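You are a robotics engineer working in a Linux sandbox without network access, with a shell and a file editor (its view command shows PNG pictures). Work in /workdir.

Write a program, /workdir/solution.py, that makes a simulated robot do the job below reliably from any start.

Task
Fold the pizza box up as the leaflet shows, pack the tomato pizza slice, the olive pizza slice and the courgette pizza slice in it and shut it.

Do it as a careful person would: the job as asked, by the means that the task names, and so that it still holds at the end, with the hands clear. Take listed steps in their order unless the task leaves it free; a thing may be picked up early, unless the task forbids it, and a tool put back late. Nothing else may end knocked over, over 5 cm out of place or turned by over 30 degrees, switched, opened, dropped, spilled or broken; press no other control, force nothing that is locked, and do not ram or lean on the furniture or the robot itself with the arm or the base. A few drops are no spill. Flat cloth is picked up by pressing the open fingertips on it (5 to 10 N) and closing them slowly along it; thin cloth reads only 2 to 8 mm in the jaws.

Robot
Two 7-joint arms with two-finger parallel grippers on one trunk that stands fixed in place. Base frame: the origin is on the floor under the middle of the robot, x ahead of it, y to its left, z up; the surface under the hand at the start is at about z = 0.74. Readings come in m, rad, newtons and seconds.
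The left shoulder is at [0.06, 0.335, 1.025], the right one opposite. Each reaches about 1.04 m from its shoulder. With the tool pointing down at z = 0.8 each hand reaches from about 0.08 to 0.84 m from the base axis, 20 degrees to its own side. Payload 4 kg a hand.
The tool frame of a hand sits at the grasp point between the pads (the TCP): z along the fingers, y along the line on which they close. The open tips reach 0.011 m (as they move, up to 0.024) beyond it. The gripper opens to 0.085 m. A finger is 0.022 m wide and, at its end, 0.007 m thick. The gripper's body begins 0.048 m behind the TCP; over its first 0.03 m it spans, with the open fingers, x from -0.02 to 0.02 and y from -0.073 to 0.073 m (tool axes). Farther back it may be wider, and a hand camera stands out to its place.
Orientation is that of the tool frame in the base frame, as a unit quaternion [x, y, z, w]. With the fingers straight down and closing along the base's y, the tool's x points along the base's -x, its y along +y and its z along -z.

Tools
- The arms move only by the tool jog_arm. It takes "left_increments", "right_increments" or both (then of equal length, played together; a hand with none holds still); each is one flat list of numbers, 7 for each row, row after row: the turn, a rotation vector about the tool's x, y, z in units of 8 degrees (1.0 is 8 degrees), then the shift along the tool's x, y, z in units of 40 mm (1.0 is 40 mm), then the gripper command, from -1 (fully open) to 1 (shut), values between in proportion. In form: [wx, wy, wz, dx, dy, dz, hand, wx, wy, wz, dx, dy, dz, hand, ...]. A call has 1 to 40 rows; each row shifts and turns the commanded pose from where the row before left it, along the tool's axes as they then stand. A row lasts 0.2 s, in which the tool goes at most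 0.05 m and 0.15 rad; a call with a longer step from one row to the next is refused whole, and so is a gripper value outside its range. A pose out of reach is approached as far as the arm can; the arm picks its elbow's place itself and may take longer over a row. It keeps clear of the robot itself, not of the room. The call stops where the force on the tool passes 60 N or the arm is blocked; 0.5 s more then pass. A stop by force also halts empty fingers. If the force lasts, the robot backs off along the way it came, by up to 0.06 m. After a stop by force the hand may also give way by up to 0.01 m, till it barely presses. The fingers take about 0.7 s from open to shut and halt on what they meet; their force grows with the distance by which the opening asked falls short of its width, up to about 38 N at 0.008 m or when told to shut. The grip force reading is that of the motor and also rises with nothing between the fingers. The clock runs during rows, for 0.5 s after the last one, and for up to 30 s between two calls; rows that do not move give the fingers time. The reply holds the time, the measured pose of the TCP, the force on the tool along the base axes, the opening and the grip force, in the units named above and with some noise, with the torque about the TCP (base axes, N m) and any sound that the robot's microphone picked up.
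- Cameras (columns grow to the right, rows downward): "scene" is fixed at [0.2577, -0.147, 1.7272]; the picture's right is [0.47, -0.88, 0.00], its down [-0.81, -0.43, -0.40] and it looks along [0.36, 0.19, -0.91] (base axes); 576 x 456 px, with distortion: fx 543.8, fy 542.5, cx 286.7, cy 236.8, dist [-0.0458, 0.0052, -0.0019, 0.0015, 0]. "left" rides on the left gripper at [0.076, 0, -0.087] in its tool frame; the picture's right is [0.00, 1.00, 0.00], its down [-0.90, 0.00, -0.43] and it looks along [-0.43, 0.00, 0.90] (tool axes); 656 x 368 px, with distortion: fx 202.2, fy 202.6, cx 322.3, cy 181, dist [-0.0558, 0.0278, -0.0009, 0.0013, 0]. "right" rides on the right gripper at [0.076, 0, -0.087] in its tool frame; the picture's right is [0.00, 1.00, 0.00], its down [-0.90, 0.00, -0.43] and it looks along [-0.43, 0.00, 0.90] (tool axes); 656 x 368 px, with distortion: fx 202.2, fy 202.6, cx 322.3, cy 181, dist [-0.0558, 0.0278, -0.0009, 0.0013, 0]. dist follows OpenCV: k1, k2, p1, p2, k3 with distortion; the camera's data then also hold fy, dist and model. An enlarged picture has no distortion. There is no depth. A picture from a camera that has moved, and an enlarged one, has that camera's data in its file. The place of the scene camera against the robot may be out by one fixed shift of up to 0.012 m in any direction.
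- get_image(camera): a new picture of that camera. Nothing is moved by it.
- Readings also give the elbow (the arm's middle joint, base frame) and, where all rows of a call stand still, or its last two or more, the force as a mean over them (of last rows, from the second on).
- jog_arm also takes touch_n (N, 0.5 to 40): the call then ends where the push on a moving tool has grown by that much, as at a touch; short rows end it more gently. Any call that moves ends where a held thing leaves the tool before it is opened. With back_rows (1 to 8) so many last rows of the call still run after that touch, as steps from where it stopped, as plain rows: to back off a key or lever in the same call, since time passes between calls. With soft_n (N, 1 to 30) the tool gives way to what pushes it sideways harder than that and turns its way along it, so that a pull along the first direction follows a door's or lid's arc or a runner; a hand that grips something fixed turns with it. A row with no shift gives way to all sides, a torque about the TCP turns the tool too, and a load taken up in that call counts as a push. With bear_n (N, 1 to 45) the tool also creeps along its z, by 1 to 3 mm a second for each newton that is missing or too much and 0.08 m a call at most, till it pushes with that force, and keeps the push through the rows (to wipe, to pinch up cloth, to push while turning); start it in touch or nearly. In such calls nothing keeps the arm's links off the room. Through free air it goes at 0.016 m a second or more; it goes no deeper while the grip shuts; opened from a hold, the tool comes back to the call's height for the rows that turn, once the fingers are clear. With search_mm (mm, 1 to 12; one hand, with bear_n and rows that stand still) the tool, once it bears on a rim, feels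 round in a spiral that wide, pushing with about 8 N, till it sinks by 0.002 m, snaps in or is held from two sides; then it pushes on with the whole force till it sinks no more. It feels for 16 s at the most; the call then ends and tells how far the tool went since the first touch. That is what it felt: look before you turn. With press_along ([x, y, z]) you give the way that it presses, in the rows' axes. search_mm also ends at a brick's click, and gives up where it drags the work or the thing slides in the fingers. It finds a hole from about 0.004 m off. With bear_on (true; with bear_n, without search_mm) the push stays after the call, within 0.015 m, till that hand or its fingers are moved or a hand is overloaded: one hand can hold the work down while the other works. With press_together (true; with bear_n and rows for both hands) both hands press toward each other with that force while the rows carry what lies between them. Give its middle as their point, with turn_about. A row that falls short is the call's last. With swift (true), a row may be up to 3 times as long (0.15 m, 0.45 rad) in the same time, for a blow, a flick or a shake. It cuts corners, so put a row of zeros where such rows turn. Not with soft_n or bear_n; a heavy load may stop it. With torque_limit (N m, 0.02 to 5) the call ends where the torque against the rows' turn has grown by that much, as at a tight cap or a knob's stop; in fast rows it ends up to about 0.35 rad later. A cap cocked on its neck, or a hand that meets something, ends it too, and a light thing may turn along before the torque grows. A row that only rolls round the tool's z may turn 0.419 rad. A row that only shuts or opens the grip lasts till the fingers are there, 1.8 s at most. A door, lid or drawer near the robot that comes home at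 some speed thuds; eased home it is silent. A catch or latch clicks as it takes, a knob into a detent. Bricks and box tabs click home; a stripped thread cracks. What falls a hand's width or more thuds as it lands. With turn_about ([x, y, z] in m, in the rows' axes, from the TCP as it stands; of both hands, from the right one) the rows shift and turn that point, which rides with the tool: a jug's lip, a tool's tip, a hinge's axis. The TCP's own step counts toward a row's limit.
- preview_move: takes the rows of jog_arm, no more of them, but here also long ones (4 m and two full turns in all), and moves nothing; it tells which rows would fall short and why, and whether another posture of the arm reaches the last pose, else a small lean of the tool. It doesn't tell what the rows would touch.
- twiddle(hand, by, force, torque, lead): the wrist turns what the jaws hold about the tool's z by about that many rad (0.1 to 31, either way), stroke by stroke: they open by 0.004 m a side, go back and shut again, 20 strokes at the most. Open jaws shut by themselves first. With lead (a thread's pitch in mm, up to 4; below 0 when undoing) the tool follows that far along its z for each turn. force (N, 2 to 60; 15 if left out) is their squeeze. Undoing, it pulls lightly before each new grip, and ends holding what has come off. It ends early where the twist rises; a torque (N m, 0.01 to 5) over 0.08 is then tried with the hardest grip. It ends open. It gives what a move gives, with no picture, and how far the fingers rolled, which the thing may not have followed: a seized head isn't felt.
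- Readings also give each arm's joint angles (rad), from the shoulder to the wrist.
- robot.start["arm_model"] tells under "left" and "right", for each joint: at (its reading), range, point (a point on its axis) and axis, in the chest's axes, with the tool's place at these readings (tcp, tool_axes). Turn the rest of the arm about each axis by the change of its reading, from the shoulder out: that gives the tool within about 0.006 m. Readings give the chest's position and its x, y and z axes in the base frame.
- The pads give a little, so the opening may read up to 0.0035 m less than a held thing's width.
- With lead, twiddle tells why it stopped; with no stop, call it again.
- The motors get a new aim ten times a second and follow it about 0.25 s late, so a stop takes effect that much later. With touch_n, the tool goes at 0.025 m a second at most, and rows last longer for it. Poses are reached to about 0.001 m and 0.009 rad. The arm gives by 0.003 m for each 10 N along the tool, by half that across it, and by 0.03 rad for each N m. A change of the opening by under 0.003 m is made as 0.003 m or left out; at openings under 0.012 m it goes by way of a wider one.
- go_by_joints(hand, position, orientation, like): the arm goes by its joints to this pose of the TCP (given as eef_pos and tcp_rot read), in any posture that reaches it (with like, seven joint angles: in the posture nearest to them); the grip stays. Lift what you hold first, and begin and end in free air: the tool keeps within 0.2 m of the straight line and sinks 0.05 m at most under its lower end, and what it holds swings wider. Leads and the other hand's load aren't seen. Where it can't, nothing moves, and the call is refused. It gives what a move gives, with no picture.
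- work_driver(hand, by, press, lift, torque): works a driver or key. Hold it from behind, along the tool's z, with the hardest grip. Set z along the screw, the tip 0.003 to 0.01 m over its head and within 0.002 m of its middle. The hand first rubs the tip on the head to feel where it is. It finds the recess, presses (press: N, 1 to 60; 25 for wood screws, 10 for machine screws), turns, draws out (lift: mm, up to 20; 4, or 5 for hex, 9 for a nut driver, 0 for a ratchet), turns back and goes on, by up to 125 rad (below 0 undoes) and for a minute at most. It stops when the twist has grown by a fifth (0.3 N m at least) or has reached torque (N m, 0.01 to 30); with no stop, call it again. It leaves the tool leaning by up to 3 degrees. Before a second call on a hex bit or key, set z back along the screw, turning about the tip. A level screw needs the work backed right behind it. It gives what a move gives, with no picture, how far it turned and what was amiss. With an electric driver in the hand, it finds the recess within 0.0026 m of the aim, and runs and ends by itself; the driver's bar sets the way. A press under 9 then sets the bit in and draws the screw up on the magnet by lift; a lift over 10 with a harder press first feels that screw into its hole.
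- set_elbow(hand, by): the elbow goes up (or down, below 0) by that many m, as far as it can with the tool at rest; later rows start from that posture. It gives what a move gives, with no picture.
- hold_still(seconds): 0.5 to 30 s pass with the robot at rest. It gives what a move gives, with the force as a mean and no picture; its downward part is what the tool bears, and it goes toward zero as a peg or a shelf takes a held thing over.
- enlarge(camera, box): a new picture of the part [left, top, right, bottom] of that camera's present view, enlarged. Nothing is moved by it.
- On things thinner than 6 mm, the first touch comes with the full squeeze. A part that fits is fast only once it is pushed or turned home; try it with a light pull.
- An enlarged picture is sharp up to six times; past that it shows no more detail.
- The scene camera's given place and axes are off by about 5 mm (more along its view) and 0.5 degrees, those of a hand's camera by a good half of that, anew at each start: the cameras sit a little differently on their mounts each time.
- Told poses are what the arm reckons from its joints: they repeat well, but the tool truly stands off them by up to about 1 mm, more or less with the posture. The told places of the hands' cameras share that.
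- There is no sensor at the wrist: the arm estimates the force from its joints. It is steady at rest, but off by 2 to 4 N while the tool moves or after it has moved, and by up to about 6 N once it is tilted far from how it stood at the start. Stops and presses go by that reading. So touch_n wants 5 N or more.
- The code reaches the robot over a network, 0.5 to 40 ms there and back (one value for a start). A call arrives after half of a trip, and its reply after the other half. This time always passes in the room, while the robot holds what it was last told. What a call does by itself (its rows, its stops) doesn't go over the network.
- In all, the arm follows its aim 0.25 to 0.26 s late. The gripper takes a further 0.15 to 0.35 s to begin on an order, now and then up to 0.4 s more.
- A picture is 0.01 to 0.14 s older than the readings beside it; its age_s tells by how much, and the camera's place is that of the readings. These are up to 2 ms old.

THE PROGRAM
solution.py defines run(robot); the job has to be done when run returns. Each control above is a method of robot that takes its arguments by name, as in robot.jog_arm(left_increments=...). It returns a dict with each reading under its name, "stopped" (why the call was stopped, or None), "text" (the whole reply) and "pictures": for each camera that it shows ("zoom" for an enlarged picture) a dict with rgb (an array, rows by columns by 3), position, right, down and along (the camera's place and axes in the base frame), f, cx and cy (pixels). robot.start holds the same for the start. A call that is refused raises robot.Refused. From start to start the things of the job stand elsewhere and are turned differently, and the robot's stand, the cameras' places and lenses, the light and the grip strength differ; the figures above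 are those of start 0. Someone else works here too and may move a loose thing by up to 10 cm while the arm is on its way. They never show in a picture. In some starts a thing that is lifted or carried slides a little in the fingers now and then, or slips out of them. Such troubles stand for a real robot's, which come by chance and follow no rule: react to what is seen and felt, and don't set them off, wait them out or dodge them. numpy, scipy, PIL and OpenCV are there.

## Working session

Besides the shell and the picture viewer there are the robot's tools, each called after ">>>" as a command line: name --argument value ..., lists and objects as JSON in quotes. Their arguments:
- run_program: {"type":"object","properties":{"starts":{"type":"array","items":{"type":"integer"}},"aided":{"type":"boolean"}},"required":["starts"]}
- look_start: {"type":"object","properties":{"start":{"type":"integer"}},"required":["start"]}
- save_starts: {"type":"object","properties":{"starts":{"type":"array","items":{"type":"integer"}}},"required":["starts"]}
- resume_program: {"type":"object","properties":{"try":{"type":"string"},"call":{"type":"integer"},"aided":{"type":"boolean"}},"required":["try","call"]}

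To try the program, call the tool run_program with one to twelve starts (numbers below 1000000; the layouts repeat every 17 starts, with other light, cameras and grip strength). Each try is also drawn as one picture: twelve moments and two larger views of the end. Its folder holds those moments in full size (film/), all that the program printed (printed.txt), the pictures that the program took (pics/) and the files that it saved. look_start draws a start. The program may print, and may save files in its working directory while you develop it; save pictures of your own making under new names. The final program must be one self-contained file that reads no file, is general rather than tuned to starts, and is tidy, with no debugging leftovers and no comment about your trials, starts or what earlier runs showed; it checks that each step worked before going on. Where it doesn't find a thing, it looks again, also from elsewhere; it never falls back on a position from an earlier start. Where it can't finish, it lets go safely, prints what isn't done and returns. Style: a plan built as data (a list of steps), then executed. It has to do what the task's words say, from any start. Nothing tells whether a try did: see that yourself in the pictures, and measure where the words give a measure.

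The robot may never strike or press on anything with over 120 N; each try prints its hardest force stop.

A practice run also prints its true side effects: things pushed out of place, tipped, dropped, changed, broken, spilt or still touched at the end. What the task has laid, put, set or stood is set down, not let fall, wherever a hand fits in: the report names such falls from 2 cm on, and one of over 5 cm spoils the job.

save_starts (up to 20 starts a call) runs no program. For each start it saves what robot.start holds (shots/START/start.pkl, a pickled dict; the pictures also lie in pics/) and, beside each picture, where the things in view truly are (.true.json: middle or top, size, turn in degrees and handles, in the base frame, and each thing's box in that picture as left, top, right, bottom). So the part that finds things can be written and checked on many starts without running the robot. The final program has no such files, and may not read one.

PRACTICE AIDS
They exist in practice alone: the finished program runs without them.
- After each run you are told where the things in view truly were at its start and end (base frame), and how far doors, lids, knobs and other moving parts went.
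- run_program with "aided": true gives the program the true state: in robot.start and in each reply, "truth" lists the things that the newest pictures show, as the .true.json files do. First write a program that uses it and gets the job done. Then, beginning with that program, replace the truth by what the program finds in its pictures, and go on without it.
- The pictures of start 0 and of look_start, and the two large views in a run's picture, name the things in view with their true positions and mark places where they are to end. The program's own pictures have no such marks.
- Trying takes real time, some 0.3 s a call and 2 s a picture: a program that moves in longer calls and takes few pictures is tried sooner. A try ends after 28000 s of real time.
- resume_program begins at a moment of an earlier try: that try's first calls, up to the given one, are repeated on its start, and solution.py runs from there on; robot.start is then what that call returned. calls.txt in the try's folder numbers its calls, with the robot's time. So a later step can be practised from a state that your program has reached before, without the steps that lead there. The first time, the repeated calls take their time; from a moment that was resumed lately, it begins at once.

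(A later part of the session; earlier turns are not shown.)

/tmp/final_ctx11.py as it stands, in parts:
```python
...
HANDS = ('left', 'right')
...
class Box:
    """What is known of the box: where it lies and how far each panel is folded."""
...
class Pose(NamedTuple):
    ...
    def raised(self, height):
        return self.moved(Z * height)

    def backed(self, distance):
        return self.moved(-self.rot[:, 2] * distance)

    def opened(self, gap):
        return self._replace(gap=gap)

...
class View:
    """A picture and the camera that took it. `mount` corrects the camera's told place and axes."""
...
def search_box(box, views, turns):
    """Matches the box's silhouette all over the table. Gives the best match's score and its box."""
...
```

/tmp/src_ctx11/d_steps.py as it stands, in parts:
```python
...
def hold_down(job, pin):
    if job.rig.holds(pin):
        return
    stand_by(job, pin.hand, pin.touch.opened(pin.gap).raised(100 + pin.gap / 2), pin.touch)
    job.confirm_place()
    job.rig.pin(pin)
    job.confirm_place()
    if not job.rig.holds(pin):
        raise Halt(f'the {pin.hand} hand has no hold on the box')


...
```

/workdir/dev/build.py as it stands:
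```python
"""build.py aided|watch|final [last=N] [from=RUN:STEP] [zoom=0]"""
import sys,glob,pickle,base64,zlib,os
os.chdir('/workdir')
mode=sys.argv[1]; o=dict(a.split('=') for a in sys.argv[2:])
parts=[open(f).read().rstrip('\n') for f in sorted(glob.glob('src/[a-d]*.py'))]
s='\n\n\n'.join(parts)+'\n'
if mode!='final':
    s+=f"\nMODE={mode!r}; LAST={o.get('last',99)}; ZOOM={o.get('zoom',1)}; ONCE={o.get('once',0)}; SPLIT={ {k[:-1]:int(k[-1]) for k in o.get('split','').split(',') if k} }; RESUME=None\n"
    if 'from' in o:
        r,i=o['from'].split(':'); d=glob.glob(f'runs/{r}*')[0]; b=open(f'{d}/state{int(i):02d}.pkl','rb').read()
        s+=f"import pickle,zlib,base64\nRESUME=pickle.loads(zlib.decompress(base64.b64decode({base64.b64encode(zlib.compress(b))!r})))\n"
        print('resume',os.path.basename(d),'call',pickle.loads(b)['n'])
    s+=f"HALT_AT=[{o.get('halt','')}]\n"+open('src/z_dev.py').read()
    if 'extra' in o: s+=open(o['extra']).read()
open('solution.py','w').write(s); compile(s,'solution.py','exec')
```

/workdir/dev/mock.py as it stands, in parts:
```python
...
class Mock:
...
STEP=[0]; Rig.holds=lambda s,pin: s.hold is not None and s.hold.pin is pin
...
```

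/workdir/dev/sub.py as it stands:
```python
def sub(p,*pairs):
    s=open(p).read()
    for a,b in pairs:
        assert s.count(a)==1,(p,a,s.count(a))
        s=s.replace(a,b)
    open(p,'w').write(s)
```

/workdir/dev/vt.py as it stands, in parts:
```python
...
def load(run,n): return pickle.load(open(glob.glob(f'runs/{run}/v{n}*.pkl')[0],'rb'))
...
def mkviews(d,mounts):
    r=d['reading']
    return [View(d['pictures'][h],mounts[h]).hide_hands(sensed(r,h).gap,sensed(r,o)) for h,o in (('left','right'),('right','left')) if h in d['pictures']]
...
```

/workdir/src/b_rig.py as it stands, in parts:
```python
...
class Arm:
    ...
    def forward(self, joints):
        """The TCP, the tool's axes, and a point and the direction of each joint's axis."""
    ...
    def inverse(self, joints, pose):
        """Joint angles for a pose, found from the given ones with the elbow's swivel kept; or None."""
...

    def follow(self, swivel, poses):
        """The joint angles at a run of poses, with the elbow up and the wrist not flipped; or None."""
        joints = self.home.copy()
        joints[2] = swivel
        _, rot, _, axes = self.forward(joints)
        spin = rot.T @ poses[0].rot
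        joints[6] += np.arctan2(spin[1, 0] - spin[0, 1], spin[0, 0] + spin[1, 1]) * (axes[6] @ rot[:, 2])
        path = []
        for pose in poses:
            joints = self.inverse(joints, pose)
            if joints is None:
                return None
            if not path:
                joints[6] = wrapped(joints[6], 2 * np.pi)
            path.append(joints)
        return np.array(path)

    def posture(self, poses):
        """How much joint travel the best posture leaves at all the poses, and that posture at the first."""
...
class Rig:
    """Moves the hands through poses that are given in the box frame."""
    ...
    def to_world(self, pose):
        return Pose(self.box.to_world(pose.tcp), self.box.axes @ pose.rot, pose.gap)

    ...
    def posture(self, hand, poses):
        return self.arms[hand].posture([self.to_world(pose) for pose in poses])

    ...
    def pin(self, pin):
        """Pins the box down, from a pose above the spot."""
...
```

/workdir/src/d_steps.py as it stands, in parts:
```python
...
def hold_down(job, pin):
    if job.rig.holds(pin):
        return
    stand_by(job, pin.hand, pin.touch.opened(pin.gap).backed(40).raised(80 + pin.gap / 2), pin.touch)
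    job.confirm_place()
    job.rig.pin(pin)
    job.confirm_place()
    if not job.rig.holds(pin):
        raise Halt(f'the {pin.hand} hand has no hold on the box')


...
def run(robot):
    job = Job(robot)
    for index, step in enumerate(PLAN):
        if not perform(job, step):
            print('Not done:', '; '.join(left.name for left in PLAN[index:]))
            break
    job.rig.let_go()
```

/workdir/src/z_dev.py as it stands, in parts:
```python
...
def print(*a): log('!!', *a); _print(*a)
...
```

```bash
cd /workdir; python3 - <<'EOF'
exec(open('/workdir/dev/sub.py').read())
sub('src/d_steps.py',("pin.touch.opened(pin.gap).backed(40).raised(80 + pin.gap / 2)","pin.touch.opened(pin.gap).raised(100 + pin.gap / 2)"))
sub('src/b_rig.py',
('''    def follow(self, swivel, poses):
        """The joint angles at a run of poses, with the elbow up and the wrist not flipped; or None."""
        joints = self.home.copy()
        joints[2] = swivel
        _, rot, _, axes = self.forward(joints)
        spin = rot.T @ poses[0].rot
        joints[6] += np.arctan2(spin[1, 0] - spin[0, 1], spin[0, 0] + spin[1, 1]) * (axes[6] @ rot[:, 2])
        path = []
        for pose in poses:
            joints = self.inverse(joints, pose)
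            if joints is None:
                return None
''','''    def facing(self, swivel, pose):
        """An easy posture, with the arm turned toward a pose and the hand spun to suit it."""
        joints = np.array([0, 0.8, swivel, 1.4, -0.7 * swivel, 1.2, 0])
        tcp, _, _, axes = self.forward(joints)
        now, wanted = tcp - self.shoulder, pose.tcp - self.shoulder
        joints[0] = np.arctan2(np.cross(now, wanted)[2], now[:2] @ wanted[:2]) * axes[0, 2]
        _, rot, _, axes = self.forward(joints)
        spin = rot.T @ pose.rot
        joints[6] = np.arctan2(spin[1, 0] - spin[0, 1], spin[0, 0] + spin[1, 1]) * (axes[6] @ rot[:, 2])
        return joints

    def follow(self, swivel, poses):
        """The joint angles at a run of poses, with neither the shoulder nor the elbow flipped; or None."""
        joints, path = self.facing(swivel, poses[0]), []
        for pose in poses:
            joints = self.inverse(joints, pose)
            if joints is None or joints[[1, 3]].min() < 0:
                return None
'''))
EOF
cat > dev/pq.py <<'EOF'
"""pq.py: compare the postures chosen by the old and the new search, over the plan"""
import sys,io,contextlib
A=sys.argv[1:]; sys.argv=sys.argv[:1]
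exec(open('/workdir/dev/mock.py').read())
old={}; exec('\n'.join(open(f).read() for f in sorted(glob.glob('/tmp/src_ctx11/[ab]*.py'))),old)
np.set_printoptions(precision=2)
_p=Rig.posture; D={}; tot=[0,0]
def p(s,hand,poses):
    r=_p(s,hand,poses)
    if sys._getframe(1).f_code.co_name=='approach':
        o=old['Arm'](s.robot.start,hand).posture([s.to_world(q) for q in poses]); tot[0]+=1
        if (r[1] is None)!=(o[1] is None) or (r[1] is not None and np.abs(r[1]-o[1]).max()>.05):
            tot[1]+=1; D.setdefault((STEP[0],hand[0]),[]).append(f'{n} old {o[0]:.2f} {o[1]} new {r[0]:.2f} {r[1]}')
    return r
Rig.posture=p
for n in map(int,A):
    M=Mock(n); o=io.StringIO()
    with contextlib.redirect_stdout(o): run(M)
    if M.worst or 'Not done' in o.getvalue(): print(n,M.worst,o.getvalue()[-200:])
print(tot)
for k,v in sorted(D.items()): print(k,len(v),*v[:3],sep='\n    ')
EOF
ls shots | tr '\n' ' '; time python3 dev/pq.py $(ls shots | grep -E '^[0-9]+$' | head -40) 2030 2033
```

```text
0 1 10 1000 1001 1002 1003 1004 1005 1006 1007 1008 1009 1010 1011 1012 1013 1014 1015 1016 1017 1018 1019 1020 1021 1022 1023 1024 1025 1026 1027 1028 1029 1030 1031 1032 1033 1034 1035 1036 1037 1038 1039 11 12 13 14 15 16 2 2030 2033 3 4 5 6 7 8 9 [1402, 17]
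(0, 'l')
    2
    1011 old -0.57 [ 3.61 -1.54 -0.75  1.55 -1.54  2.39  1.2 ] new 0.49 [-0.33  0.52 -0.5   1.55  0.27  1.14 -0.14]
    1011 old -0.35 [ 3.29 -1.6  -0.75  1.43 -1.76  2.37 -0.29] new 0.49 [-0.57  0.65 -0.5   1.43  0.33  1.14 -1.47]
(1, 'l')
    1
    1011 old -0.24 [ 3.25 -1.56 -1.    1.38 -1.7   2.22 -0.25] new 0.49 [-0.66  0.76 -0.5   1.39  0.29  1.1  -1.34]
(2, 'l')
    1
    1011 old -0.95 [ 3.53 -1.73 -0.5   1.57 -1.89  2.62 -2.26] new 0.35 [-0.38  0.66 -0.75  1.57  0.48  1.11  2.64]
(3, 'l')
    1
    1011 old -0.65 [ 3.53 -1.73 -0.5   1.57 -1.89  2.62 -2.26] new 0.46 [-0.49  0.76 -1.    1.56  0.67  1.2   2.49]
(4, 'l')
    1
    1011 old -0.59 [ 3.53 -1.73 -0.5   1.57 -1.89  2.62 -2.26] new 0.43 [-0.58  0.92 -1.3   1.56  0.9   1.36  2.31]
(5, 'l')
    1
    1011 old -0.77 [ 3.67 -1.62 -0.75  1.57 -1.65  2.39 -2.18] new 0.25 [-0.38  0.66 -0.75  1.57  0.48  1.11  2.64]
(6, 'l')
    1
    1011 old -0.45 [ 2.94 -2.1   0.    1.74  1.82  2.43  0.56] new 0.49 [-0.52  0.77 -0.5   1.73 -0.48  0.85  2.03]
(12, 'l')
    1
    1011 old -0.67 [ 3.43 -1.79  0.    1.24  3.1   2.65 -0.34] new 0.49 [ 0.04  0.82 -0.5   1.22  0.35  1.25 -0.55]
(13, 'l')
    1
    1011 old -0.45 [ 3.35 -1.71 -0.75  1.63 -1.75  2.48 -0.31] new 0.49 [-0.57  0.64 -0.5   1.64  0.25  0.95 -1.58]
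(14, 'l')
    2
    1011 old -0.53 [ 3.27 -1.62 -0.75  1.56 -1.66  2.39 -1.79] new 0.16 [-0.98  0.93 -1.3   1.55  0.91  1.37  2.71]
    2033 old 0.14 [-2.79 -1.25 -1.3   1.57 -1.24  1.83 -1.85] new 0.15 [-0.97  0.92 -1.3   1.57  0.9   1.36  2.69]
(15, 'l')
    1
    1011 old -0.45 [ 3.27 -1.62 -0.75  1.56 -1.66  2.39  1.35] new 0.49 [-0.64  0.6  -0.5   1.56  0.31  1.06  0.04]
(16, 'l')
    1
    1011 old -0.39 [ 3.26 -1.67 -0.75  1.65 -1.64  2.39 -0.13] new 0.49 [-0.68  0.59 -0.5   1.65  0.33  0.98 -1.52]
(17, 'l')
    1
    1011 old -0.81 [ 2.44 -1.93  0.    1.53  1.87  2.79 -2.09] new 0.49 [-1.    0.73 -0.5   1.52 -0.04  1.19 -0.99]
(18, 'l')
    1
    1011 old -0.88 [ 2.44 -1.93  0.    1.53  1.87  2.79 -2.09] new 0.49 [-1.    0.73 -0.5   1.52 -0.04  1.19 -0.99]
(23, 'l')
    1
    1011 old -0.77 [ 2.46 -2.04  0.    1.34  1.54  2.44 -2.25] new 0.49 [-0.94  0.99 -0.5   1.33 -0.39  1.44 -0.89]
real	1m41.854s
user	1m41.782s
sys	0m0.224s
```

```bash
cd /workdir; cat > dev/sp.py <<'EOF'
import pickle,numpy as np,glob,sys
np.set_printoptions(precision=2,suppress=True,linewidth=200)
R=[]
for f in glob.glob('/workdir/shots/*/start.pkl'):
    n=int(f.split('/')[-2]); s=pickle.load(open(f,'rb'))
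    for h in ('left','right'): R.append((n,h,np.array(s[h+'_joint angles']),np.array(s[h+'_eef_pos']),np.array(s[h+'_elbow']),s[h+'_tcp_rot']))
for h in ('left','right'):
    Q=np.array([r[2] for r in R if r[1]==h]); P=np.array([r[3] for r in R if r[1]==h]); print(h,len(Q),'\n min',Q.min(0),P.min(0),'\n max',Q.max(0),P.max(0))
print({tuple(np.round(np.abs(r[5]),2)) for r in R})
for r in sorted(R,key=lambda r:(r[1],r[0])):
    q=r[2]
    if q[1]<.2 or abs(q[0])>.9 or abs(q[2])>1.5 or q[3]<.8 or q[5]<.8 or (r[1]=='left' and q[2]>.3): print(r[0],r[1],q,r[3],r[4])
EOF
python3 dev/sp.py
```

```text
left 59 
 min [-0.66 -0.8  -1.28  0.9   0.03  1.16  2.22] [0.37 0.01 0.98] 
 max [2.39 0.75 1.42 1.62 0.79 1.69 2.76] [0.54 0.32 1.08]
right 59 
 min [-0.89  0.26 -1.6   1.24 -0.69  1.21 -2.68] [ 0.42 -0.62  0.97] 
 max [0.74 0.78 1.43 1.68 0.7  1.55 2.67] [ 0.58 -0.11  1.08]
{(np.float64(0.0), np.float64(1.0), np.float64(0.0), np.float64(0.0))}
1011 left [ 2.39 -0.8   1.42  1.56  0.79  1.69  2.22] [0.47 0.27 1.06] [0.28 0.53 1.32]
1005 right [-0.89  0.65 -1.6   1.61  0.65  1.55  2.42] [ 0.44 -0.32  1.05] [ 0.21 -0.53  1.36]
```

>>> save_starts --starts '[3000,3001,3002,3003,3004,3005,3006,3007,3008,3009,3010,3011,3012,3013,3014,3015,3016,3017,3018,3019]'

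```text
shots/3000: start.pkl, pics/000_scene.true.json, pics/000_right.true.json, pics/000_left.true.json
shots/3001: start.pkl, pics/000_scene.true.json, pics/000_right.true.json, pics/000_left.true.json
shots/3002: start.pkl, pics/000_scene.true.json, pics/000_right.true.json, pics/000_left.true.json
shots/3003: start.pkl, pics/000_scene.true.json, pics/000_right.true.json, pics/000_left.true.json
shots/3004: start.pkl, pics/000_scene.true.json, pics/000_right.true.json, pics/000_left.true.json
shots/3005: start.pkl, pics/000_scene.true.json, pics/000_right.true.json, pics/000_left.true.json
shots/3006: start.pkl, pics/000_scene.true.json, pics/000_right.true.json, pics/000_left.true.json
shots/3007: start.pkl, pics/000_scene.true.json, pics/000_right.true.json, pics/000_left.true.json
shots/3008: start.pkl, pics/000_scene.true.json, pics/000_right.true.json, pics/000_left.true.json
shots/3009: start.pkl, pics/000_scene.true.json, pics/000_right.true.json, pics/000_left.true.json
shots/3010: start.pkl, pics/000_scene.true.json, pics/000_right.true.json, pics/000_left.true.json
shots/3011: start.pkl, pics/000_scene.true.json, pics/000_right.true.json, pics/000_left.true.json
shots/3012: start.pkl, pics/000_scene.true.json, pics/000_right.true.json, pics/000_left.true.json
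shots/3013: start.pkl, pics/000_scene.true.json, pics/000_right.true.json, pics/000_left.true.json
shots/3014: start.pkl, pics/000_scene.true.json, pics/000_right.true.json, pics/000_left.true.json
shots/3015: start.pkl, pics/000_scene.true.json, pics/000_right.true.json, pics/000_left.true.json
shots/3016: start.pkl, pics/000_scene.true.json, pics/000_right.true.json, pics/000_left.true.json
shots/3017: start.pkl, pics/000_scene.true.json, pics/000_right.true.json, pics/000_left.true.json
shots/3018: start.pkl, pics/000_scene.true.json, pics/000_right.true.json, pics/000_left.true.json
shots/3019: start.pkl, pics/000_scene.true.json, pics/000_right.true.json, pics/000_left.true.json
```

>>> save_starts --starts '[3020,3021,3022,3023,3024,3025,3026,3027,3028,3029,3030,3031,3032,3033,3034,3035,3036,3037,3038,3039]'

```text
shots/3020: start.pkl, pics/000_scene.true.json, pics/000_right.true.json, pics/000_left.true.json
shots/3021: start.pkl, pics/000_scene.true.json, pics/000_right.true.json, pics/000_left.true.json
shots/3022: start.pkl, pics/000_scene.true.json, pics/000_right.true.json, pics/000_left.true.json
shots/3023: start.pkl, pics/000_scene.true.json, pics/000_right.true.json, pics/000_left.true.json
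shots/3024: start.pkl, pics/000_scene.true.json, pics/000_right.true.json, pics/000_left.true.json
shots/3025: start.pkl, pics/000_scene.true.json, pics/000_right.true.json, pics/000_left.true.json
shots/3026: start.pkl, pics/000_scene.true.json, pics/000_right.true.json, pics/000_left.true.json
shots/3027: start.pkl, pics/000_scene.true.json, pics/000_right.true.json, pics/000_left.true.json
shots/3028: start.pkl, pics/000_scene.true.json, pics/000_right.true.json, pics/000_left.true.json
shots/3029: start.pkl, pics/000_scene.true.json, pics/000_right.true.json, pics/000_left.true.json
shots/3030: start.pkl, pics/000_scene.true.json, pics/000_right.true.json, pics/000_left.true.json
shots/3031: start.pkl, pics/000_scene.true.json, pics/000_right.true.json, pics/000_left.true.json
shots/3032: start.pkl, pics/000_scene.true.json, pics/000_right.true.json, pics/000_left.true.json
shots/3033: start.pkl, pics/000_scene.true.json, pics/000_right.true.json, pics/000_left.true.json
shots/3034: start.pkl, pics/000_scene.true.json, pics/000_right.true.json, pics/000_left.true.json
shots/3035: start.pkl, pics/000_scene.true.json, pics/000_right.true.json, pics/000_left.true.json
shots/3036: start.pkl, pics/000_scene.true.json, pics/000_right.true.json, pics/000_left.true.json
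shots/3037: start.pkl, pics/000_scene.true.json, pics/000_right.true.json, pics/000_left.true.json
shots/3038: start.pkl, pics/000_scene.true.json, pics/000_right.true.json, pics/000_left.true.json
shots/3039: start.pkl, pics/000_scene.true.json, pics/000_right.true.json, pics/000_left.true.json
```

>>> save_starts --starts '[3040,3041,3042,3043,3044,3045,3046,3047,3048,3049,3050,3051,3052,3053,3054,3055,3056,3057,3058,3059]'

```text
shots/3040: start.pkl, pics/000_scene.true.json, pics/000_right.true.json, pics/000_left.true.json
shots/3041: start.pkl, pics/000_scene.true.json, pics/000_right.true.json, pics/000_left.true.json
shots/3042: start.pkl, pics/000_scene.true.json, pics/000_right.true.json, pics/000_left.true.json
shots/3043: start.pkl, pics/000_scene.true.json, pics/000_right.true.json, pics/000_left.true.json
shots/3044: start.pkl, pics/000_scene.true.json, pics/000_right.true.json, pics/000_left.true.json
shots/3045: start.pkl, pics/000_scene.true.json, pics/000_right.true.json, pics/000_left.true.json
shots/3046: start.pkl, pics/000_scene.true.json, pics/000_right.true.json, pics/000_left.true.json
shots/3047: start.pkl, pics/000_scene.true.json, pics/000_right.true.json, pics/000_left.true.json
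shots/3048: start.pkl, pics/000_scene.true.json, pics/000_right.true.json, pics/000_left.true.json
shots/3049: start.pkl, pics/000_scene.true.json, pics/000_right.true.json, pics/000_left.true.json
shots/3050: start.pkl, pics/000_scene.true.json, pics/000_right.true.json, pics/000_left.true.json
shots/3051: start.pkl, pics/000_scene.true.json, pics/000_right.true.json, pics/000_left.true.json
shots/3052: start.pkl, pics/000_scene.true.json, pics/000_right.true.json, pics/000_left.true.json
shots/3053: start.pkl, pics/000_scene.true.json, pics/000_right.true.json, pics/000_left.true.json
shots/3054: start.pkl, pics/000_scene.true.json, pics/000_right.true.json, pics/000_left.true.json
shots/3055: start.pkl, pics/000_scene.true.json, pics/000_right.true.json, pics/000_left.true.json
shots/3056: start.pkl, pics/000_scene.true.json, pics/000_right.true.json, pics/000_left.true.json
shots/3057: start.pkl, pics/000_scene.true.json, pics/000_right.true.json, pics/000_left.true.json
shots/3058: start.pkl, pics/000_scene.true.json, pics/000_right.true.json, pics/000_left.true.json
shots/3059: start.pkl, pics/000_scene.true.json, pics/000_right.true.json, pics/000_left.true.json
```

```bash
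cd /workdir; python3 dev/sp.py
```

```text
left 119 
 min [-0.77 -0.8  -1.34  0.89  0.03  1.16  2.22] [0.37 0.01 0.98] 
 max [2.39 0.76 1.42 1.62 0.79 1.69 2.92] [0.56 0.32 1.08]
right 119 
 min [-0.89  0.1  -1.6   1.24 -0.69  1.21 -2.68] [ 0.33 -0.62  0.97] 
 max [0.74 0.78 1.43 1.73 0.7  1.57 2.67] [ 0.58 -0.1   1.08]
{(np.float64(0.0), np.float64(1.0), np.float64(0.0), np.float64(0.0))}
1011 left [ 2.39 -0.8   1.42  1.56  0.79  1.69  2.22] [0.47 0.27 1.06] [0.28 0.53 1.32]
3047 left [-0.05  0.2  -0.5   1.57  0.09  1.4   2.69] [0.41 0.2  1.08] [0.14 0.34 1.44]
1005 right [-0.89  0.65 -1.6   1.61  0.65  1.55  2.42] [ 0.44 -0.32  1.05] [ 0.21 -0.53  1.36]
3002 right [-0.81  0.61 -1.51  1.55  0.61  1.55  2.45] [ 0.45 -0.3   1.06] [ 0.21 -0.51  1.37]
3010 right [-0.47  0.1   0.23  1.72 -0.02  1.32 -2.45] [ 0.33 -0.54  1.06] [ 0.1  -0.35  1.44]
3028 right [-0.88  0.62 -1.57  1.58  0.62  1.57  2.45] [ 0.44 -0.32  1.06] [ 0.2  -0.52  1.37]
3044 right [-0.52  0.1   0.17  1.73 -0.02  1.32 -2.45] [ 0.33 -0.54  1.05] [ 0.1  -0.36  1.44]
```

```bash
cd /workdir; python3 dev/build.py watch last=1 zoom=0
```

```text
(no output)
```

>>> run_program --starts '[1011,3010,1005]' --aided true

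```text
start 1011: the program ran to its end; ended at 37 s after 25 calls; force stops 0; side effects: none; picture: runs/080_start1011/film.png
truly, at the start (base frame, m): pizza box middle [0.538, 0.25, 0.741], turned -5.0 degrees; tomato pizza slice middle [0.646, -0.227, 0.762], turned 50.0 degrees; pizza box inside top [0.538, 0.252, 0.743], turned -5.0 degrees; olive pizza slice middle [0.589, -0.174, 0.762], turned 44.0 degrees; courgette pizza slice middle [0.532, -0.121, 0.762], turned 44.0 degrees; pizza box left side middle [0.421, 0.261, 0.741], turned to 0.0 degrees (shut 90.0, open 0.0); pizza box left back ear middle [0.431, 0.367, 0.741], turned to 0.0 degrees (shut 90.0, open 0.0); pizza box back wall middle [0.548, 0.357, 0.741], turned to -0.0 degrees (shut 90.0, open 0.0); pizza box left front ear middle [0.412, 0.154, 0.741], turned to -0.0 degrees (shut 90.0, open 0.0); pizza box front wall middle [0.528, 0.143, 0.741], turned to -0.0 degrees (shut 90.0, open 0.0); pizza box wall top middle [0.526, 0.114, 0.741], turned to -0.0 degrees (shut 90.0, open 0.0); pizza box right side middle [0.655, 0.239, 0.741], turned to 0.0 degrees (shut 90.0, open 0.0); pizza board middle [0.589, -0.174, 0.746], turned 47.0 degrees; pizza box inner wall middle [0.523, 0.086, 0.741], turned to -0.0 degrees (shut 90.0, open 0.0); pizza box left lid wing middle [0.451, 0.471, 0.741], turned to 0.0 degrees (shut 90.0, open 0.0); pizza box lid middle [0.557, 0.458, 0.741], turned to 0.0 degrees (shut 90.0, open 0.0)
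truly, at the end (base frame, m): pizza box middle [0.535, 0.215, 0.742], turned 0.0 degrees; tomato pizza slice middle [0.646, -0.227, 0.762], turned 50.0 degrees; pizza box inside top [0.535, 0.217, 0.743], turned 0.0 degrees; olive pizza slice middle [0.589, -0.174, 0.762], turned 44.0 degrees; courgette pizza slice middle [0.532, -0.121, 0.762], turned 44.0 degrees; pizza box inner wall middle [0.535, 0.051, 0.741], turned to 0.0 degrees (shut 90.0, open 0.0); pizza box lid middle [0.536, 0.424, 0.741], turned to 0.0 degrees (shut 90.0, open 0.0); pizza box wall top middle [0.535, 0.079, 0.742], turned to -0.0 degrees (shut 90.0, open 0.0); pizza box lid flap middle [0.536, 0.522, 0.742], turned to 0.0 degrees (shut 90.0, open 0.0); pizza box front wall middle [0.535, 0.108, 0.742], turned to -0.0 degrees (shut 90.0, open 0.0); pizza box left lid wing middle [0.429, 0.428, 0.742], turned to 0.0 degrees (shut 90.0, open 0.0); pizza box right lid wing middle [0.643, 0.427, 0.742], turned to 0.0 degrees (shut 90.0, open 0.0); pizza box right front ear middle [0.652, 0.107, 0.742], turned to 0.0 degrees (shut 90.0, open 0.0); pizza box left front ear middle [0.418, 0.108, 0.742], turned to 0.0 degrees (shut 90.0, open 0.0); pizza box back wall middle [0.536, 0.322, 0.742], turned to -0.0 degrees (shut 90.0, open 0.0); pizza box left back ear middle [0.419, 0.322, 0.742], turned to 0.0 degrees (shut 90.0, open 0.0)
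truly, parts that move: pizza box left side turns from 90 (shut) to 0 (open) degrees: 0 at the start, 0 to 0 on the way, 0 at the end; pizza box left back ear turns from 90 (shut) to 0 (open) degrees: 0 at the start, 0 to 0 on the way, 0 at the end; pizza box back wall turns from 90 (shut) to 0 (open) degrees: -0 at the start, -0 to -0 on the way, -0 at the end; pizza box left front ear turns from 90 (shut) to 0 (open) degrees: -0 at the start, -0 to -0 on the way, 0 at the end; pizza box front wall turns from 90 (shut) to 0 (open) degrees: -0 at the start, -0 to -0 on the way, -0 at the end; pizza box wall top turns from 90 (shut) to 0 (open) degrees: -0 at the start, -0 to -0 on the way, -0 at the end; pizza box right side turns from 90 (shut) to 0 (open) degrees: 0 at the start, 0 to 0 on the way, 0 at the end; pizza box inner wall turns from 90 (shut) to 0 (open) degrees: -0 at the start, -0 to -0 on the way, 0 at the end
Not done: fold the near side up; fold the far side up; fold the far back ear in; fold the near back ear in; fold the near front ear in; fold the far front ear in; set the near side upright; set the far side upright; slide the box within easy reach; crease the inner wall; fold the front wall up, roll the inner wall over and lock it; slide the box within easy reach; fold the near wing up; fold the far wing up; fold the flap up; lift the lid off the table; fold the back wall up; pack the tomato slice; pack the olive slice; make room for the third slice; pack the courgette slice; shut the lid

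start 3010: the program ran to its end; ended at 62 s after 35 calls; force stops 0; side effects: none; picture: runs/080_start3010/film.png
truly, at the start (base frame, m): pizza box middle [0.644, 0.27, 0.741], turned 4.0 degrees; tomato pizza slice middle [0.681, -0.099, 0.762], turned -112.0 degrees; pizza box inside top [0.643, 0.272, 0.743], turned 4.0 degrees; olive pizza slice middle [0.751, -0.133, 0.762], turned -118.0 degrees; courgette pizza slice middle [0.821, -0.167, 0.762], turned -119.0 degrees; pizza box left side middle [0.527, 0.262, 0.741], turned to 0.0 degrees (shut 90.0, open 0.0); pizza box left front ear middle [0.535, 0.154, 0.741], turned to -0.0 degrees (shut 90.0, open 0.0); pizza box left back ear middle [0.519, 0.368, 0.741], turned to 0.0 degrees (shut 90.0, open 0.0); pizza box front wall middle [0.651, 0.163, 0.741], turned to -0.0 degrees (shut 90.0, open 0.0); pizza box back wall middle [0.636, 0.377, 0.741], turned to -0.0 degrees (shut 90.0, open 0.0); pizza box wall top middle [0.653, 0.134, 0.741], turned to -0.0 degrees (shut 90.0, open 0.0); pizza box left lid wing middle [0.522, 0.474, 0.741], turned to 0.0 degrees (shut 90.0, open 0.0); pizza box inner wall middle [0.655, 0.106, 0.741], turned to -0.0 degrees (shut 90.0, open 0.0); pizza box lid middle [0.628, 0.479, 0.741], turned to 0.0 degrees (shut 90.0, open 0.0); pizza box right side middle [0.76, 0.279, 0.741], turned to 0.0 degrees (shut 90.0, open 0.0); pizza box right front ear middle [0.768, 0.171, 0.741], turned to -0.0 degrees (shut 90.0, open 0.0)
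truly, at the end (base frame, m): pizza box middle [0.547, 0.166, 0.742], turned 1.0 degrees; tomato pizza slice middle [0.681, -0.099, 0.762], turned -112.0 degrees; pizza box inside top [0.547, 0.168, 0.743], turned 1.0 degrees; olive pizza slice middle [0.751, -0.133, 0.762], turned -118.0 degrees; courgette pizza slice middle [0.821, -0.167, 0.762], turned -119.0 degrees; pizza box inner wall middle [0.55, 0.002, 0.742], turned to 0.0 degrees (shut 90.0, open 0.0); pizza box wall top middle [0.55, 0.03, 0.742], turned to -0.0 degrees (shut 90.0, open 0.0); pizza box lid middle [0.542, 0.375, 0.741], turned to 0.0 degrees (shut 90.0, open 0.0); pizza box lid flap middle [0.54, 0.473, 0.742], turned to 0.0 degrees (shut 90.0, open 0.0); pizza box front wall middle [0.549, 0.059, 0.742], turned to 0.0 degrees (shut 90.0, open 0.0); pizza box left lid wing middle [0.435, 0.376, 0.742], turned to 0.0 degrees (shut 90.0, open 0.0); pizza box right lid wing middle [0.649, 0.381, 0.742], turned to 0.0 degrees (shut 90.0, open 0.0); pizza box left front ear middle [0.432, 0.056, 0.742], turned to 0.0 degrees (shut 90.0, open 0.0); pizza box right front ear middle [0.666, 0.061, 0.742], turned to 0.0 degrees (shut 90.0, open 0.0); pizza box back wall middle [0.544, 0.273, 0.742], turned to -0.0 degrees (shut 90.0, open 0.0); pizza box left back ear middle [0.427, 0.27, 0.742], turned to 0.0 degrees (shut 90.0, open 0.0)
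truly, parts that move: pizza box left side turns from 90 (shut) to 0 (open) degrees: 0 at the start, 0 to 0 on the way, 0 at the end; pizza box left front ear turns from 90 (shut) to 0 (open) degrees: -0 at the start, -0 to -0 on the way, 0 at the end; pizza box left back ear turns from 90 (shut) to 0 (open) degrees: 0 at the start, 0 to 0 on the way, 0 at the end; pizza box front wall turns from 90 (shut) to 0 (open) degrees: -0 at the start, -0 to -0 on the way, 0 at the end; pizza box back wall turns from 90 (shut) to 0 (open) degrees: -0 at the start, -0 to -0 on the way, -0 at the end; pizza box wall top turns from 90 (shut) to 0 (open) degrees: -0 at the start, -0 to -0 on the way, -0 at the end; pizza box left lid wing turns from 90 (shut) to 0 (open) degrees: 0 at the start, 0 to 0 on the way, 0 at the end; pizza box inner wall turns from 90 (shut) to 0 (open) degrees: -0 at the start, -0 to -0 on the way, 0 at the end
Not done: fold the near side up; fold the far side up; fold the far back ear in; fold the near back ear in; fold the near front ear in; fold the far front ear in; set the near side upright; set the far side upright; slide the box within easy reach; crease the inner wall; fold the front wall up, roll the inner wall over and lock it; slide the box within easy reach; fold the near wing up; fold the far wing up; fold the flap up; lift the lid off the table; fold the back wall up; pack the tomato slice; pack the olive slice; make room for the third slice; pack the courgette slice; shut the lid

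start 1005: the program ran to its end; ended at 40 s after 25 calls; force stops 0; side effects: none; picture: runs/080_start1005/film.png
truly, at the start (base frame, m): pizza box middle [0.499, 0.014, 0.741], turned -8.0 degrees; tomato pizza slice middle [0.682, -0.265, 0.762], turned 130.0 degrees; pizza box inside top [0.499, 0.016, 0.743], turned -8.0 degrees; olive pizza slice middle [0.619, -0.312, 0.762], turned 124.0 degrees; courgette pizza slice middle [0.556, -0.358, 0.762], turned 123.0 degrees; pizza box back wall middle [0.513, 0.121, 0.741], turned to -0.0 degrees (shut 90.0, open 0.0); pizza box right side middle [0.615, -0.001, 0.741], turned to 0.0 degrees (shut 90.0, open 0.0); pizza box right back ear middle [0.629, 0.104, 0.741], turned to 0.0 degrees (shut 90.0, open 0.0); pizza board middle [0.619, -0.312, 0.746], turned 127.0 degrees; pizza box inner wall middle [0.477, -0.149, 0.741], turned to -0.0 degrees (shut 90.0, open 0.0); pizza box front wall middle [0.485, -0.092, 0.741], turned to -0.0 degrees (shut 90.0, open 0.0); pizza box left side middle [0.383, 0.03, 0.741], turned to 0.0 degrees (shut 90.0, open 0.0); pizza box right front ear middle [0.601, -0.108, 0.741], turned to -0.0 degrees (shut 90.0, open 0.0); pizza box left back ear middle [0.397, 0.136, 0.741], turned to 0.0 degrees (shut 90.0, open 0.0); pizza box wall top middle [0.481, -0.121, 0.741], turned to -0.0 degrees (shut 90.0, open 0.0); pizza box lid middle [0.527, 0.222, 0.741], turned to 0.0 degrees (shut 90.0, open 0.0)
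truly, at the end (base frame, m): pizza box middle [0.514, 0.124, 0.742], turned 0.0 degrees; tomato pizza slice middle [0.682, -0.265, 0.762], turned 130.0 degrees; pizza box inside top [0.514, 0.126, 0.743], turned 0.0 degrees; courgette pizza slice middle [0.556, -0.358, 0.762], turned 123.0 degrees; pizza box inner wall middle [0.513, -0.04, 0.741], turned to 0.0 degrees (shut 90.0, open 0.0); pizza box wall top middle [0.514, -0.012, 0.742], turned to -0.0 degrees (shut 90.0, open 0.0); pizza box lid flap middle [0.516, 0.431, 0.742], turned to 0.0 degrees (shut 90.0, open 0.0); pizza box front wall middle [0.514, 0.017, 0.742], turned to -0.0 degrees (shut 90.0, open 0.0); pizza box lid middle [0.516, 0.333, 0.741], turned to 0.0 degrees (shut 90.0, open 0.0); pizza box left lid wing middle [0.409, 0.337, 0.742], turned to 0.0 degrees (shut 90.0, open 0.0); pizza box right front ear middle [0.631, 0.016, 0.742], turned to 0.0 degrees (shut 90.0, open 0.0); pizza box right lid wing middle [0.622, 0.336, 0.742], turned to 0.0 degrees (shut 90.0, open 0.0); pizza box left front ear middle [0.397, 0.017, 0.742], turned to 0.0 degrees (shut 90.0, open 0.0); pizza box back wall middle [0.515, 0.231, 0.741], turned to 0.0 degrees (shut 90.0, open 0.0); pizza box right side middle [0.632, 0.123, 0.742], turned to 0.0 degrees (shut 90.0, open 0.0); pizza box left side middle [0.397, 0.125, 0.742], turned to 0.0 degrees (shut 90.0, open 0.0)
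truly, parts that move: pizza box back wall turns from 90 (shut) to 0 (open) degrees: -0 at the start, -0 to -0 on the way, 0 at the end; pizza box right side turns from 90 (shut) to 0 (open) degrees: 0 at the start, 0 to 0 on the way, 0 at the end; pizza box right back ear turns from 90 (shut) to 0 (open) degrees: 0 at the start, 0 to 0 on the way, 0 at the end; pizza box inner wall turns from 90 (shut) to 0 (open) degrees: -0 at the start, -0 to -0 on the way, 0 at the end; pizza box front wall turns from 90 (shut) to 0 (open) degrees: -0 at the start, -0 to -0 on the way, -0 at the end; pizza box left side turns from 90 (shut) to 0 (open) degrees: 0 at the start, 0 to 0 on the way, 0 at the end; pizza box right front ear turns from 90 (shut) to 0 (open) degrees: -0 at the start, -0 to -0 on the way, 0 at the end; pizza box left back ear turns from 90 (shut) to 0 (open) degrees: 0 at the start, 0 to 0 on the way, 0 at the end
Not done: fold the near side up; fold the far side up; fold the far back ear in; fold the near back ear in; fold the near front ear in; fold the far front ear in; set the near side upright; set the far side upright; slide the box within easy reach; crease the inner wall; fold the front wall up, roll the inner wall over and lock it; slide the box within easy reach; fold the near wing up; fold the far wing up; fold the flap up; lift the lid off the table; fold the back wall up; pack the tomato slice; pack the olive slice; make room for the third slice; pack the courgette slice; shut the lid
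```

```bash
cd /workdir; for d in runs/076_*; do echo "#### $d"; cut -c1-170 $d/log.txt | head -50; done
```

```text
#### runs/076_*cut: 'runs/076_*/log.txt': No such file or directory
```

```bash
cd /workdir; for d in runs/080_*; do echo "#### $d"; cut -c1-150 $d/log.txt | head -40; done; python3 - <<'EOF'
import pickle,numpy as np,glob
np.set_printoptions(precision=2,suppress=True,linewidth=200)
for d in glob.glob('/workdir/runs/080_*'):
    f=open(d+'/data.pkl','rb'); print(d)
    for i in range(5):
        n,w,r,aim,now=pickle.load(f); print(' ',n,np.array(r['left_joint angles']),np.array(r['right_joint angles']))
EOF
```

```text
#### runs/080_start1005
== 0 find the blank (call 0)
BLANK 504,8,740 -9.0 ERR +5.8,-5.5,-1.2 
4 10s survey:1254 go_b L | @=499,14,-8 tom=682,-265,762,130,0 oli=619,-312,762,124,0 cou=556,-358,762,123,0
5 14s survey:1255 go_b R | 
8 18s survey:1254 go_b L | 
9 23s survey:1255 go_b R | 
SLICES tom@224,-261,12,48[tom -10,2,0,0] oli@167,-316,12,42[oli -10,2,0,0]
SLICES oli@169,-311,12,41[oli -8,-3,0,-1] tom@226,-255,12,48[tom -8,-3,0,0] cou@112,-366,12,41[cou -8,-2,0,0]
SLICES 
SLICES tom@229,-257,12,48[tom -12,-4,0,0] cou@113,-369,12,41[cou -11,-1,0,0]
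SLICES 
CALIB 499,14,740 -7.5 ERR +0.4,-0.3,+0.5  edge 348.0 best (array([516., 140., 740.]), 1, np.float64(83.77496789926131)) loose 3 {'left': [2.6, -1.0, -
13 LOOK  0.1s 290:0.91 moved -0.1,-0.0,-0.0 ERR +0.3,-0.3,+0.4 
== 1 slide the box within easy reach (call 13)
14 26s slide_box:1267 go_b L | 
15 27s slide_box:1267 L | 
16 30s slide_box:1267 go_b R | 
17 31s slide_box:1267 R | 
19 LOOK  0.1s 258:0.90 moved 0.0,-0.4,-0.0 ERR +0.3,-0.7,+0.4 
20 33s slide_box:1270 L R | 
21 34s slide_box:1272 L e2,-0,4 F4,-1,8 R e1,0,3 F-1,0,10 | 
22 38s slide_box:1279 L e2,-3,4 F1,-5,8 R e0,-1,4 F-1,-3,8 | @=515,123,-0
23 40s slide_box:1281 L R | @=514,124,-0
25 LOOK  0.1s 267:0.99 moved -1.4,-16.9,-1.2 ERR +0.6,-1.1,+0.1 
!! Not done: fold the near side up; fold the far side up; fold the far back ear in; fold the near back ear in; fold the near front ear in; fold the fa
cpu 3
#### runs/080_start1011
== 0 find the blank (call 0)
BLANK 544,256,740 -6.0 ERR +5.2,+6.5,-0.9 
4 8s survey:1254 go_b L | @=538,250,-5 tom=646,-227,762,50,0 oli=589,-174,762,44,0 cou=532,-121,762,44,0
5 10s survey:1255 go_b R | 
8 15s survey:1254 go_b L | 
9 20s survey:1255 go_b R | 
SLICES 
SLICES oli@88,-422,12,-41[oli -5,-4,0,-0] cou@25,-374,12,-41[cou -4,-2,0,-0] tom@151,-470,12,-35[tom -4,-4,0,-0]
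SLICES 
SLICES oli@88,-427,12,-41[oli -8,-7,0,-0] tom@151,-477,12,-34[tom -10,-8,0,1] cou@26,-378,12,-41[cou -8,-5,0,-0]
SLICES 
CALIB 539,249,740 -5.2 ERR +0.8,-1.0,-0.0  edge 348.0 best (array([536., 208., 740.]), 1, np.float64(50.60490188421937)) loose 3 {'left': [-2.3, 0.0, 
13 LOOK  0.1s 281:0.99 moved -0.6,0.4,-0.1 ERR +0.2,-0.6,-0.1 
== 1 slide the box within easy reach (call 13)
14 23s slide_box:1267 go_b L | 
15 25s slide_box:1267 L | 
16 26s slide_box:1267 go_b R | 
17 28s slide_box:1267 R | 
19 LOOK  0.1s 257:0.98 moved 0.2,-0.4,-0.0 ERR +0.6,-1.0,-0.3 
20 30s slide_box:1270 L R | 
21 31s slide_box:1272 L e1,0,5 F1,-0,8 R e2,2,6 F-1,-0,8 | 
22 35s slide_box:1279 L e3,4,5 F1,6,9 R e-1,4,6 F-3,5,9 | @=536,217,0
23 37s slide_box:1281 L R | @=535,215,0
25 LOOK  0.1s 269:0.99 moved -0.1,6.2,-1.2 ERR +0.8,-0.8,-0.2 
!! Not done: fold the near side up; fold the far side up; fold the far back ear in; fold the near back ear in; fold the near front ear in; fold the fa
cpu 3
#### runs/080_start3010
== 0 find the blank (call 0)
BLANK 648,264,740 3.0 ERR +4.0,-6.3,-1.2 
4 9s survey:1254 go_b L | @=644,270,4 tom=681,-99,762,-112,0 oli=751,-133,762,-118,0 cou=821,-167,762,-119,0
5 24s survey:1255 go_b R | 
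8 29s survey:1254 go_b L | 
9 34s survey:1255 go_b R | 
SLICES tom@17,-372,12,-25[tom -0,5,0,1]
SLICES 
SLICES tom@13,-372,12,-24[tom 1,2,0,2]
SLICES 
CALIB 643,269,740 4.1 ERR -1.2,-0.7,+0.1  edge 436.0 best (array([544., 164., 740.]), 1, np.float64(485.3870950050749)) loose 1 {'left': [0.0, 1.2, -1
13 LOOK  0.1s 274:0.97 moved 0.1,0.2,0.0 ERR -1.1,-0.5,+0.1 
== 1 slide the box within easy reach (call 13)
14 36s slide_box:1267 go_b L | 
15 38s slide_box:1267 L | 
16 40s slide_box:1267 go_b R | 
17 42s slide_box:1267 R e-0,-0,0 F2,-3,1 | 
19 LOOK  0.1s 260:0.95 moved 0.0,-0.2,-0.2 ERR -1.0,-0.7,-0.1 
20 44s slide_box:1270 L R | 
21 45s slide_box:1272 L e2,-0,6 F0,-2,8 R e2,2,8 F2,0,9 | 
22 49s slide_box:1279 L e3,3,6 F1,1,6 R e4,3,8 F4,2,9 | @=563,180,2
23 51s slide_box:1281 L R | @=562,178,2
25 LOOK  0.1s 277:0.85 moved 17.4,13.2,0.4 ERR -0.9,-0.4,-0.6 
26 52s slide_box:1267 go_b L | 
27 53s slide_box:1267 go_b R | 
29 LOOK  0.1s 260:0.83 moved 0.2,0.2,0.0 ERR -0.7,-0.2,-0.5 
30 55s slide_box:1270 L R | 
31 56s slide_box:1272 L e2,0,5 F1,0,7 R e2,1,6 F2,-1,9 | 
32 60s slide_box:1279 L e3,2,5 F2,3,6 R e3,1,6 F4,0,6 | @=548,167,1
33 62s slide_box:1281 L R | @=547,166,1
35 LOOK  0.1s 272:0.87 moved 1.9,1.1,0.0 ERR -1.2,-0.9,+0.0 
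!! Not done: fold the near side up; fold the far side up; fold the far back ear in; fold the near back ear in; fold the near front ear in; fold the fa
cpu 3
/workdir/runs/080_start1005
  4 [ 0.22  0.59 -0.46  1.43  0.27  1.19 -0.55] [-0.89  0.65 -1.6   1.61  0.65  1.55  2.42]
  5 [ 0.22  0.59 -0.46  1.43  0.27  1.19 -0.55] [ 0.04  0.48 -0.52  1.62  0.26  1.11  2.36]
  8 [-0.07  0.59 -0.45  1.53  0.27  1.08 -1.85] [ 0.04  0.48 -0.52  1.62  0.26  1.11  2.37]
  9 [-0.07  0.59 -0.45  1.53  0.27  1.08 -1.85] [ 0.05  0.52 -0.5   1.67 -0.06  0.81  0.99]
  14 [-0.22  0.63 -0.46  1.64  0.22  0.93 -1.72] [ 0.05  0.52 -0.5   1.67 -0.06  0.81  0.99]
/workdir/runs/080_start3010
  4 [-0.25  0.74 -0.45  1.15  0.3   1.31 -0.23] [-0.47  0.1   0.23  1.72 -0.02  1.32 -2.45]
  5 [-0.25  0.74 -0.45  1.15  0.3   1.31 -0.23] [ 0.48  0.99 -0.52  0.65  0.43  1.57  2.41]
  8 [-0.46  0.83 -0.44  1.08  0.34  1.3  -1.57] [ 0.48  0.99 -0.52  0.65  0.43  1.57  2.41]
  9 [-0.46  0.83 -0.44  1.08  0.34  1.3  -1.57] [ 0.37  0.83 -0.48  1.09  0.07  1.07  0.92]
  14 [-0.61  0.9  -0.52  1.1   0.34  1.24 -1.49] [ 0.37  0.83 -0.48  1.09  0.08  1.07  0.92]
/workdir/runs/080_start1011
  4 [-0.32  0.53 -0.47  1.53  0.26  1.15 -0.1 ] [ 0.2   0.36 -0.48  1.35  0.16  1.47  2.48]
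  5 [-0.32  0.53 -0.47  1.53  0.26  1.15 -0.1 ] [ 0.56  0.89 -0.47  0.85  0.36  1.47  2.13]
  8 [-0.55  0.67 -0.46  1.39  0.3   1.15 -1.42] [ 0.56  0.89 -0.47  0.85  0.36  1.46  2.13]
  9 [-0.55  0.67 -0.46  1.39  0.3   1.15 -1.42] [ 0.48  0.79 -0.5   1.18  0.15  0.96  0.6 ]
  14 [-0.67  0.78 -0.54  1.38  0.32  1.11 -1.37] [ 0.48  0.79 -0.5   1.18  0.15  0.96  0.6 ]
```

```bash
cd /workdir; cat > dev/x2.py <<'EOF'

_go = Rig.go
def _go2(self, hand, pose, joints):
    if _sys._getframe(1).f_code.co_name == 'approach': return False
    return _go(self, hand, pose, joints)
Rig.go = _go2
EOF
cat > dev/fb.py <<'EOF'
exec(open('/workdir/dev/vt.py').read())
import json
R=[]
for n in sys.argv[1:]:
    S=pickle.load(open(f'shots/{n}/start.pkl','rb')); T={}
    for f in glob.glob(f'shots/{n}/pics/*.true.json'):
        j=json.load(open(f)); j=j if isinstance(j,list) else j['things']; T.update({t['name']:t for t in j})
    V=mkviews(dict(pictures=S['pictures'],reading=S),{h:np.zeros(6) for h in HANDS})
    sc,b=search_box(Box(),[*V,View(S['pictures']['scene'],np.zeros(6))],range(-60,61,3)); t=T['pizza box']
    R.append((round(sc,2),n,round(np.linalg.norm(b.origin[:2]-np.array(t['centre'][:2])*1000)),round(b.yaw-t['yaw'])))
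print('lowest',sorted(R)[:5]); print('worst',sorted(R,key=lambda r:-r[2])[:5]); print('yaw',sorted(R,key=lambda r:-abs(r[3]))[:3])
EOF
python3 dev/fb.py $(seq 3000 3059); python3 dev/build.py watch zoom=0 extra=dev/x2.py
```

```text
lowest [(0.32, '3031', 9, 3), (0.4, '3055', 9, -1), (0.41, '3015', 7, 1), (0.42, '3014', 4, 0), (0.43, '3010', 7, -1)]
worst [(0.51, '3016', 15, 1), (0.48, '3004', 12, -1), (0.53, '3021', 11, -1), (0.64, '3035', 11, 2), (0.61, '3000', 10, -1)]
yaw [(0.32, '3031', 9, 3), (0.61, '3001', 9, 2), (0.5, '3002', 4, -2)]
```

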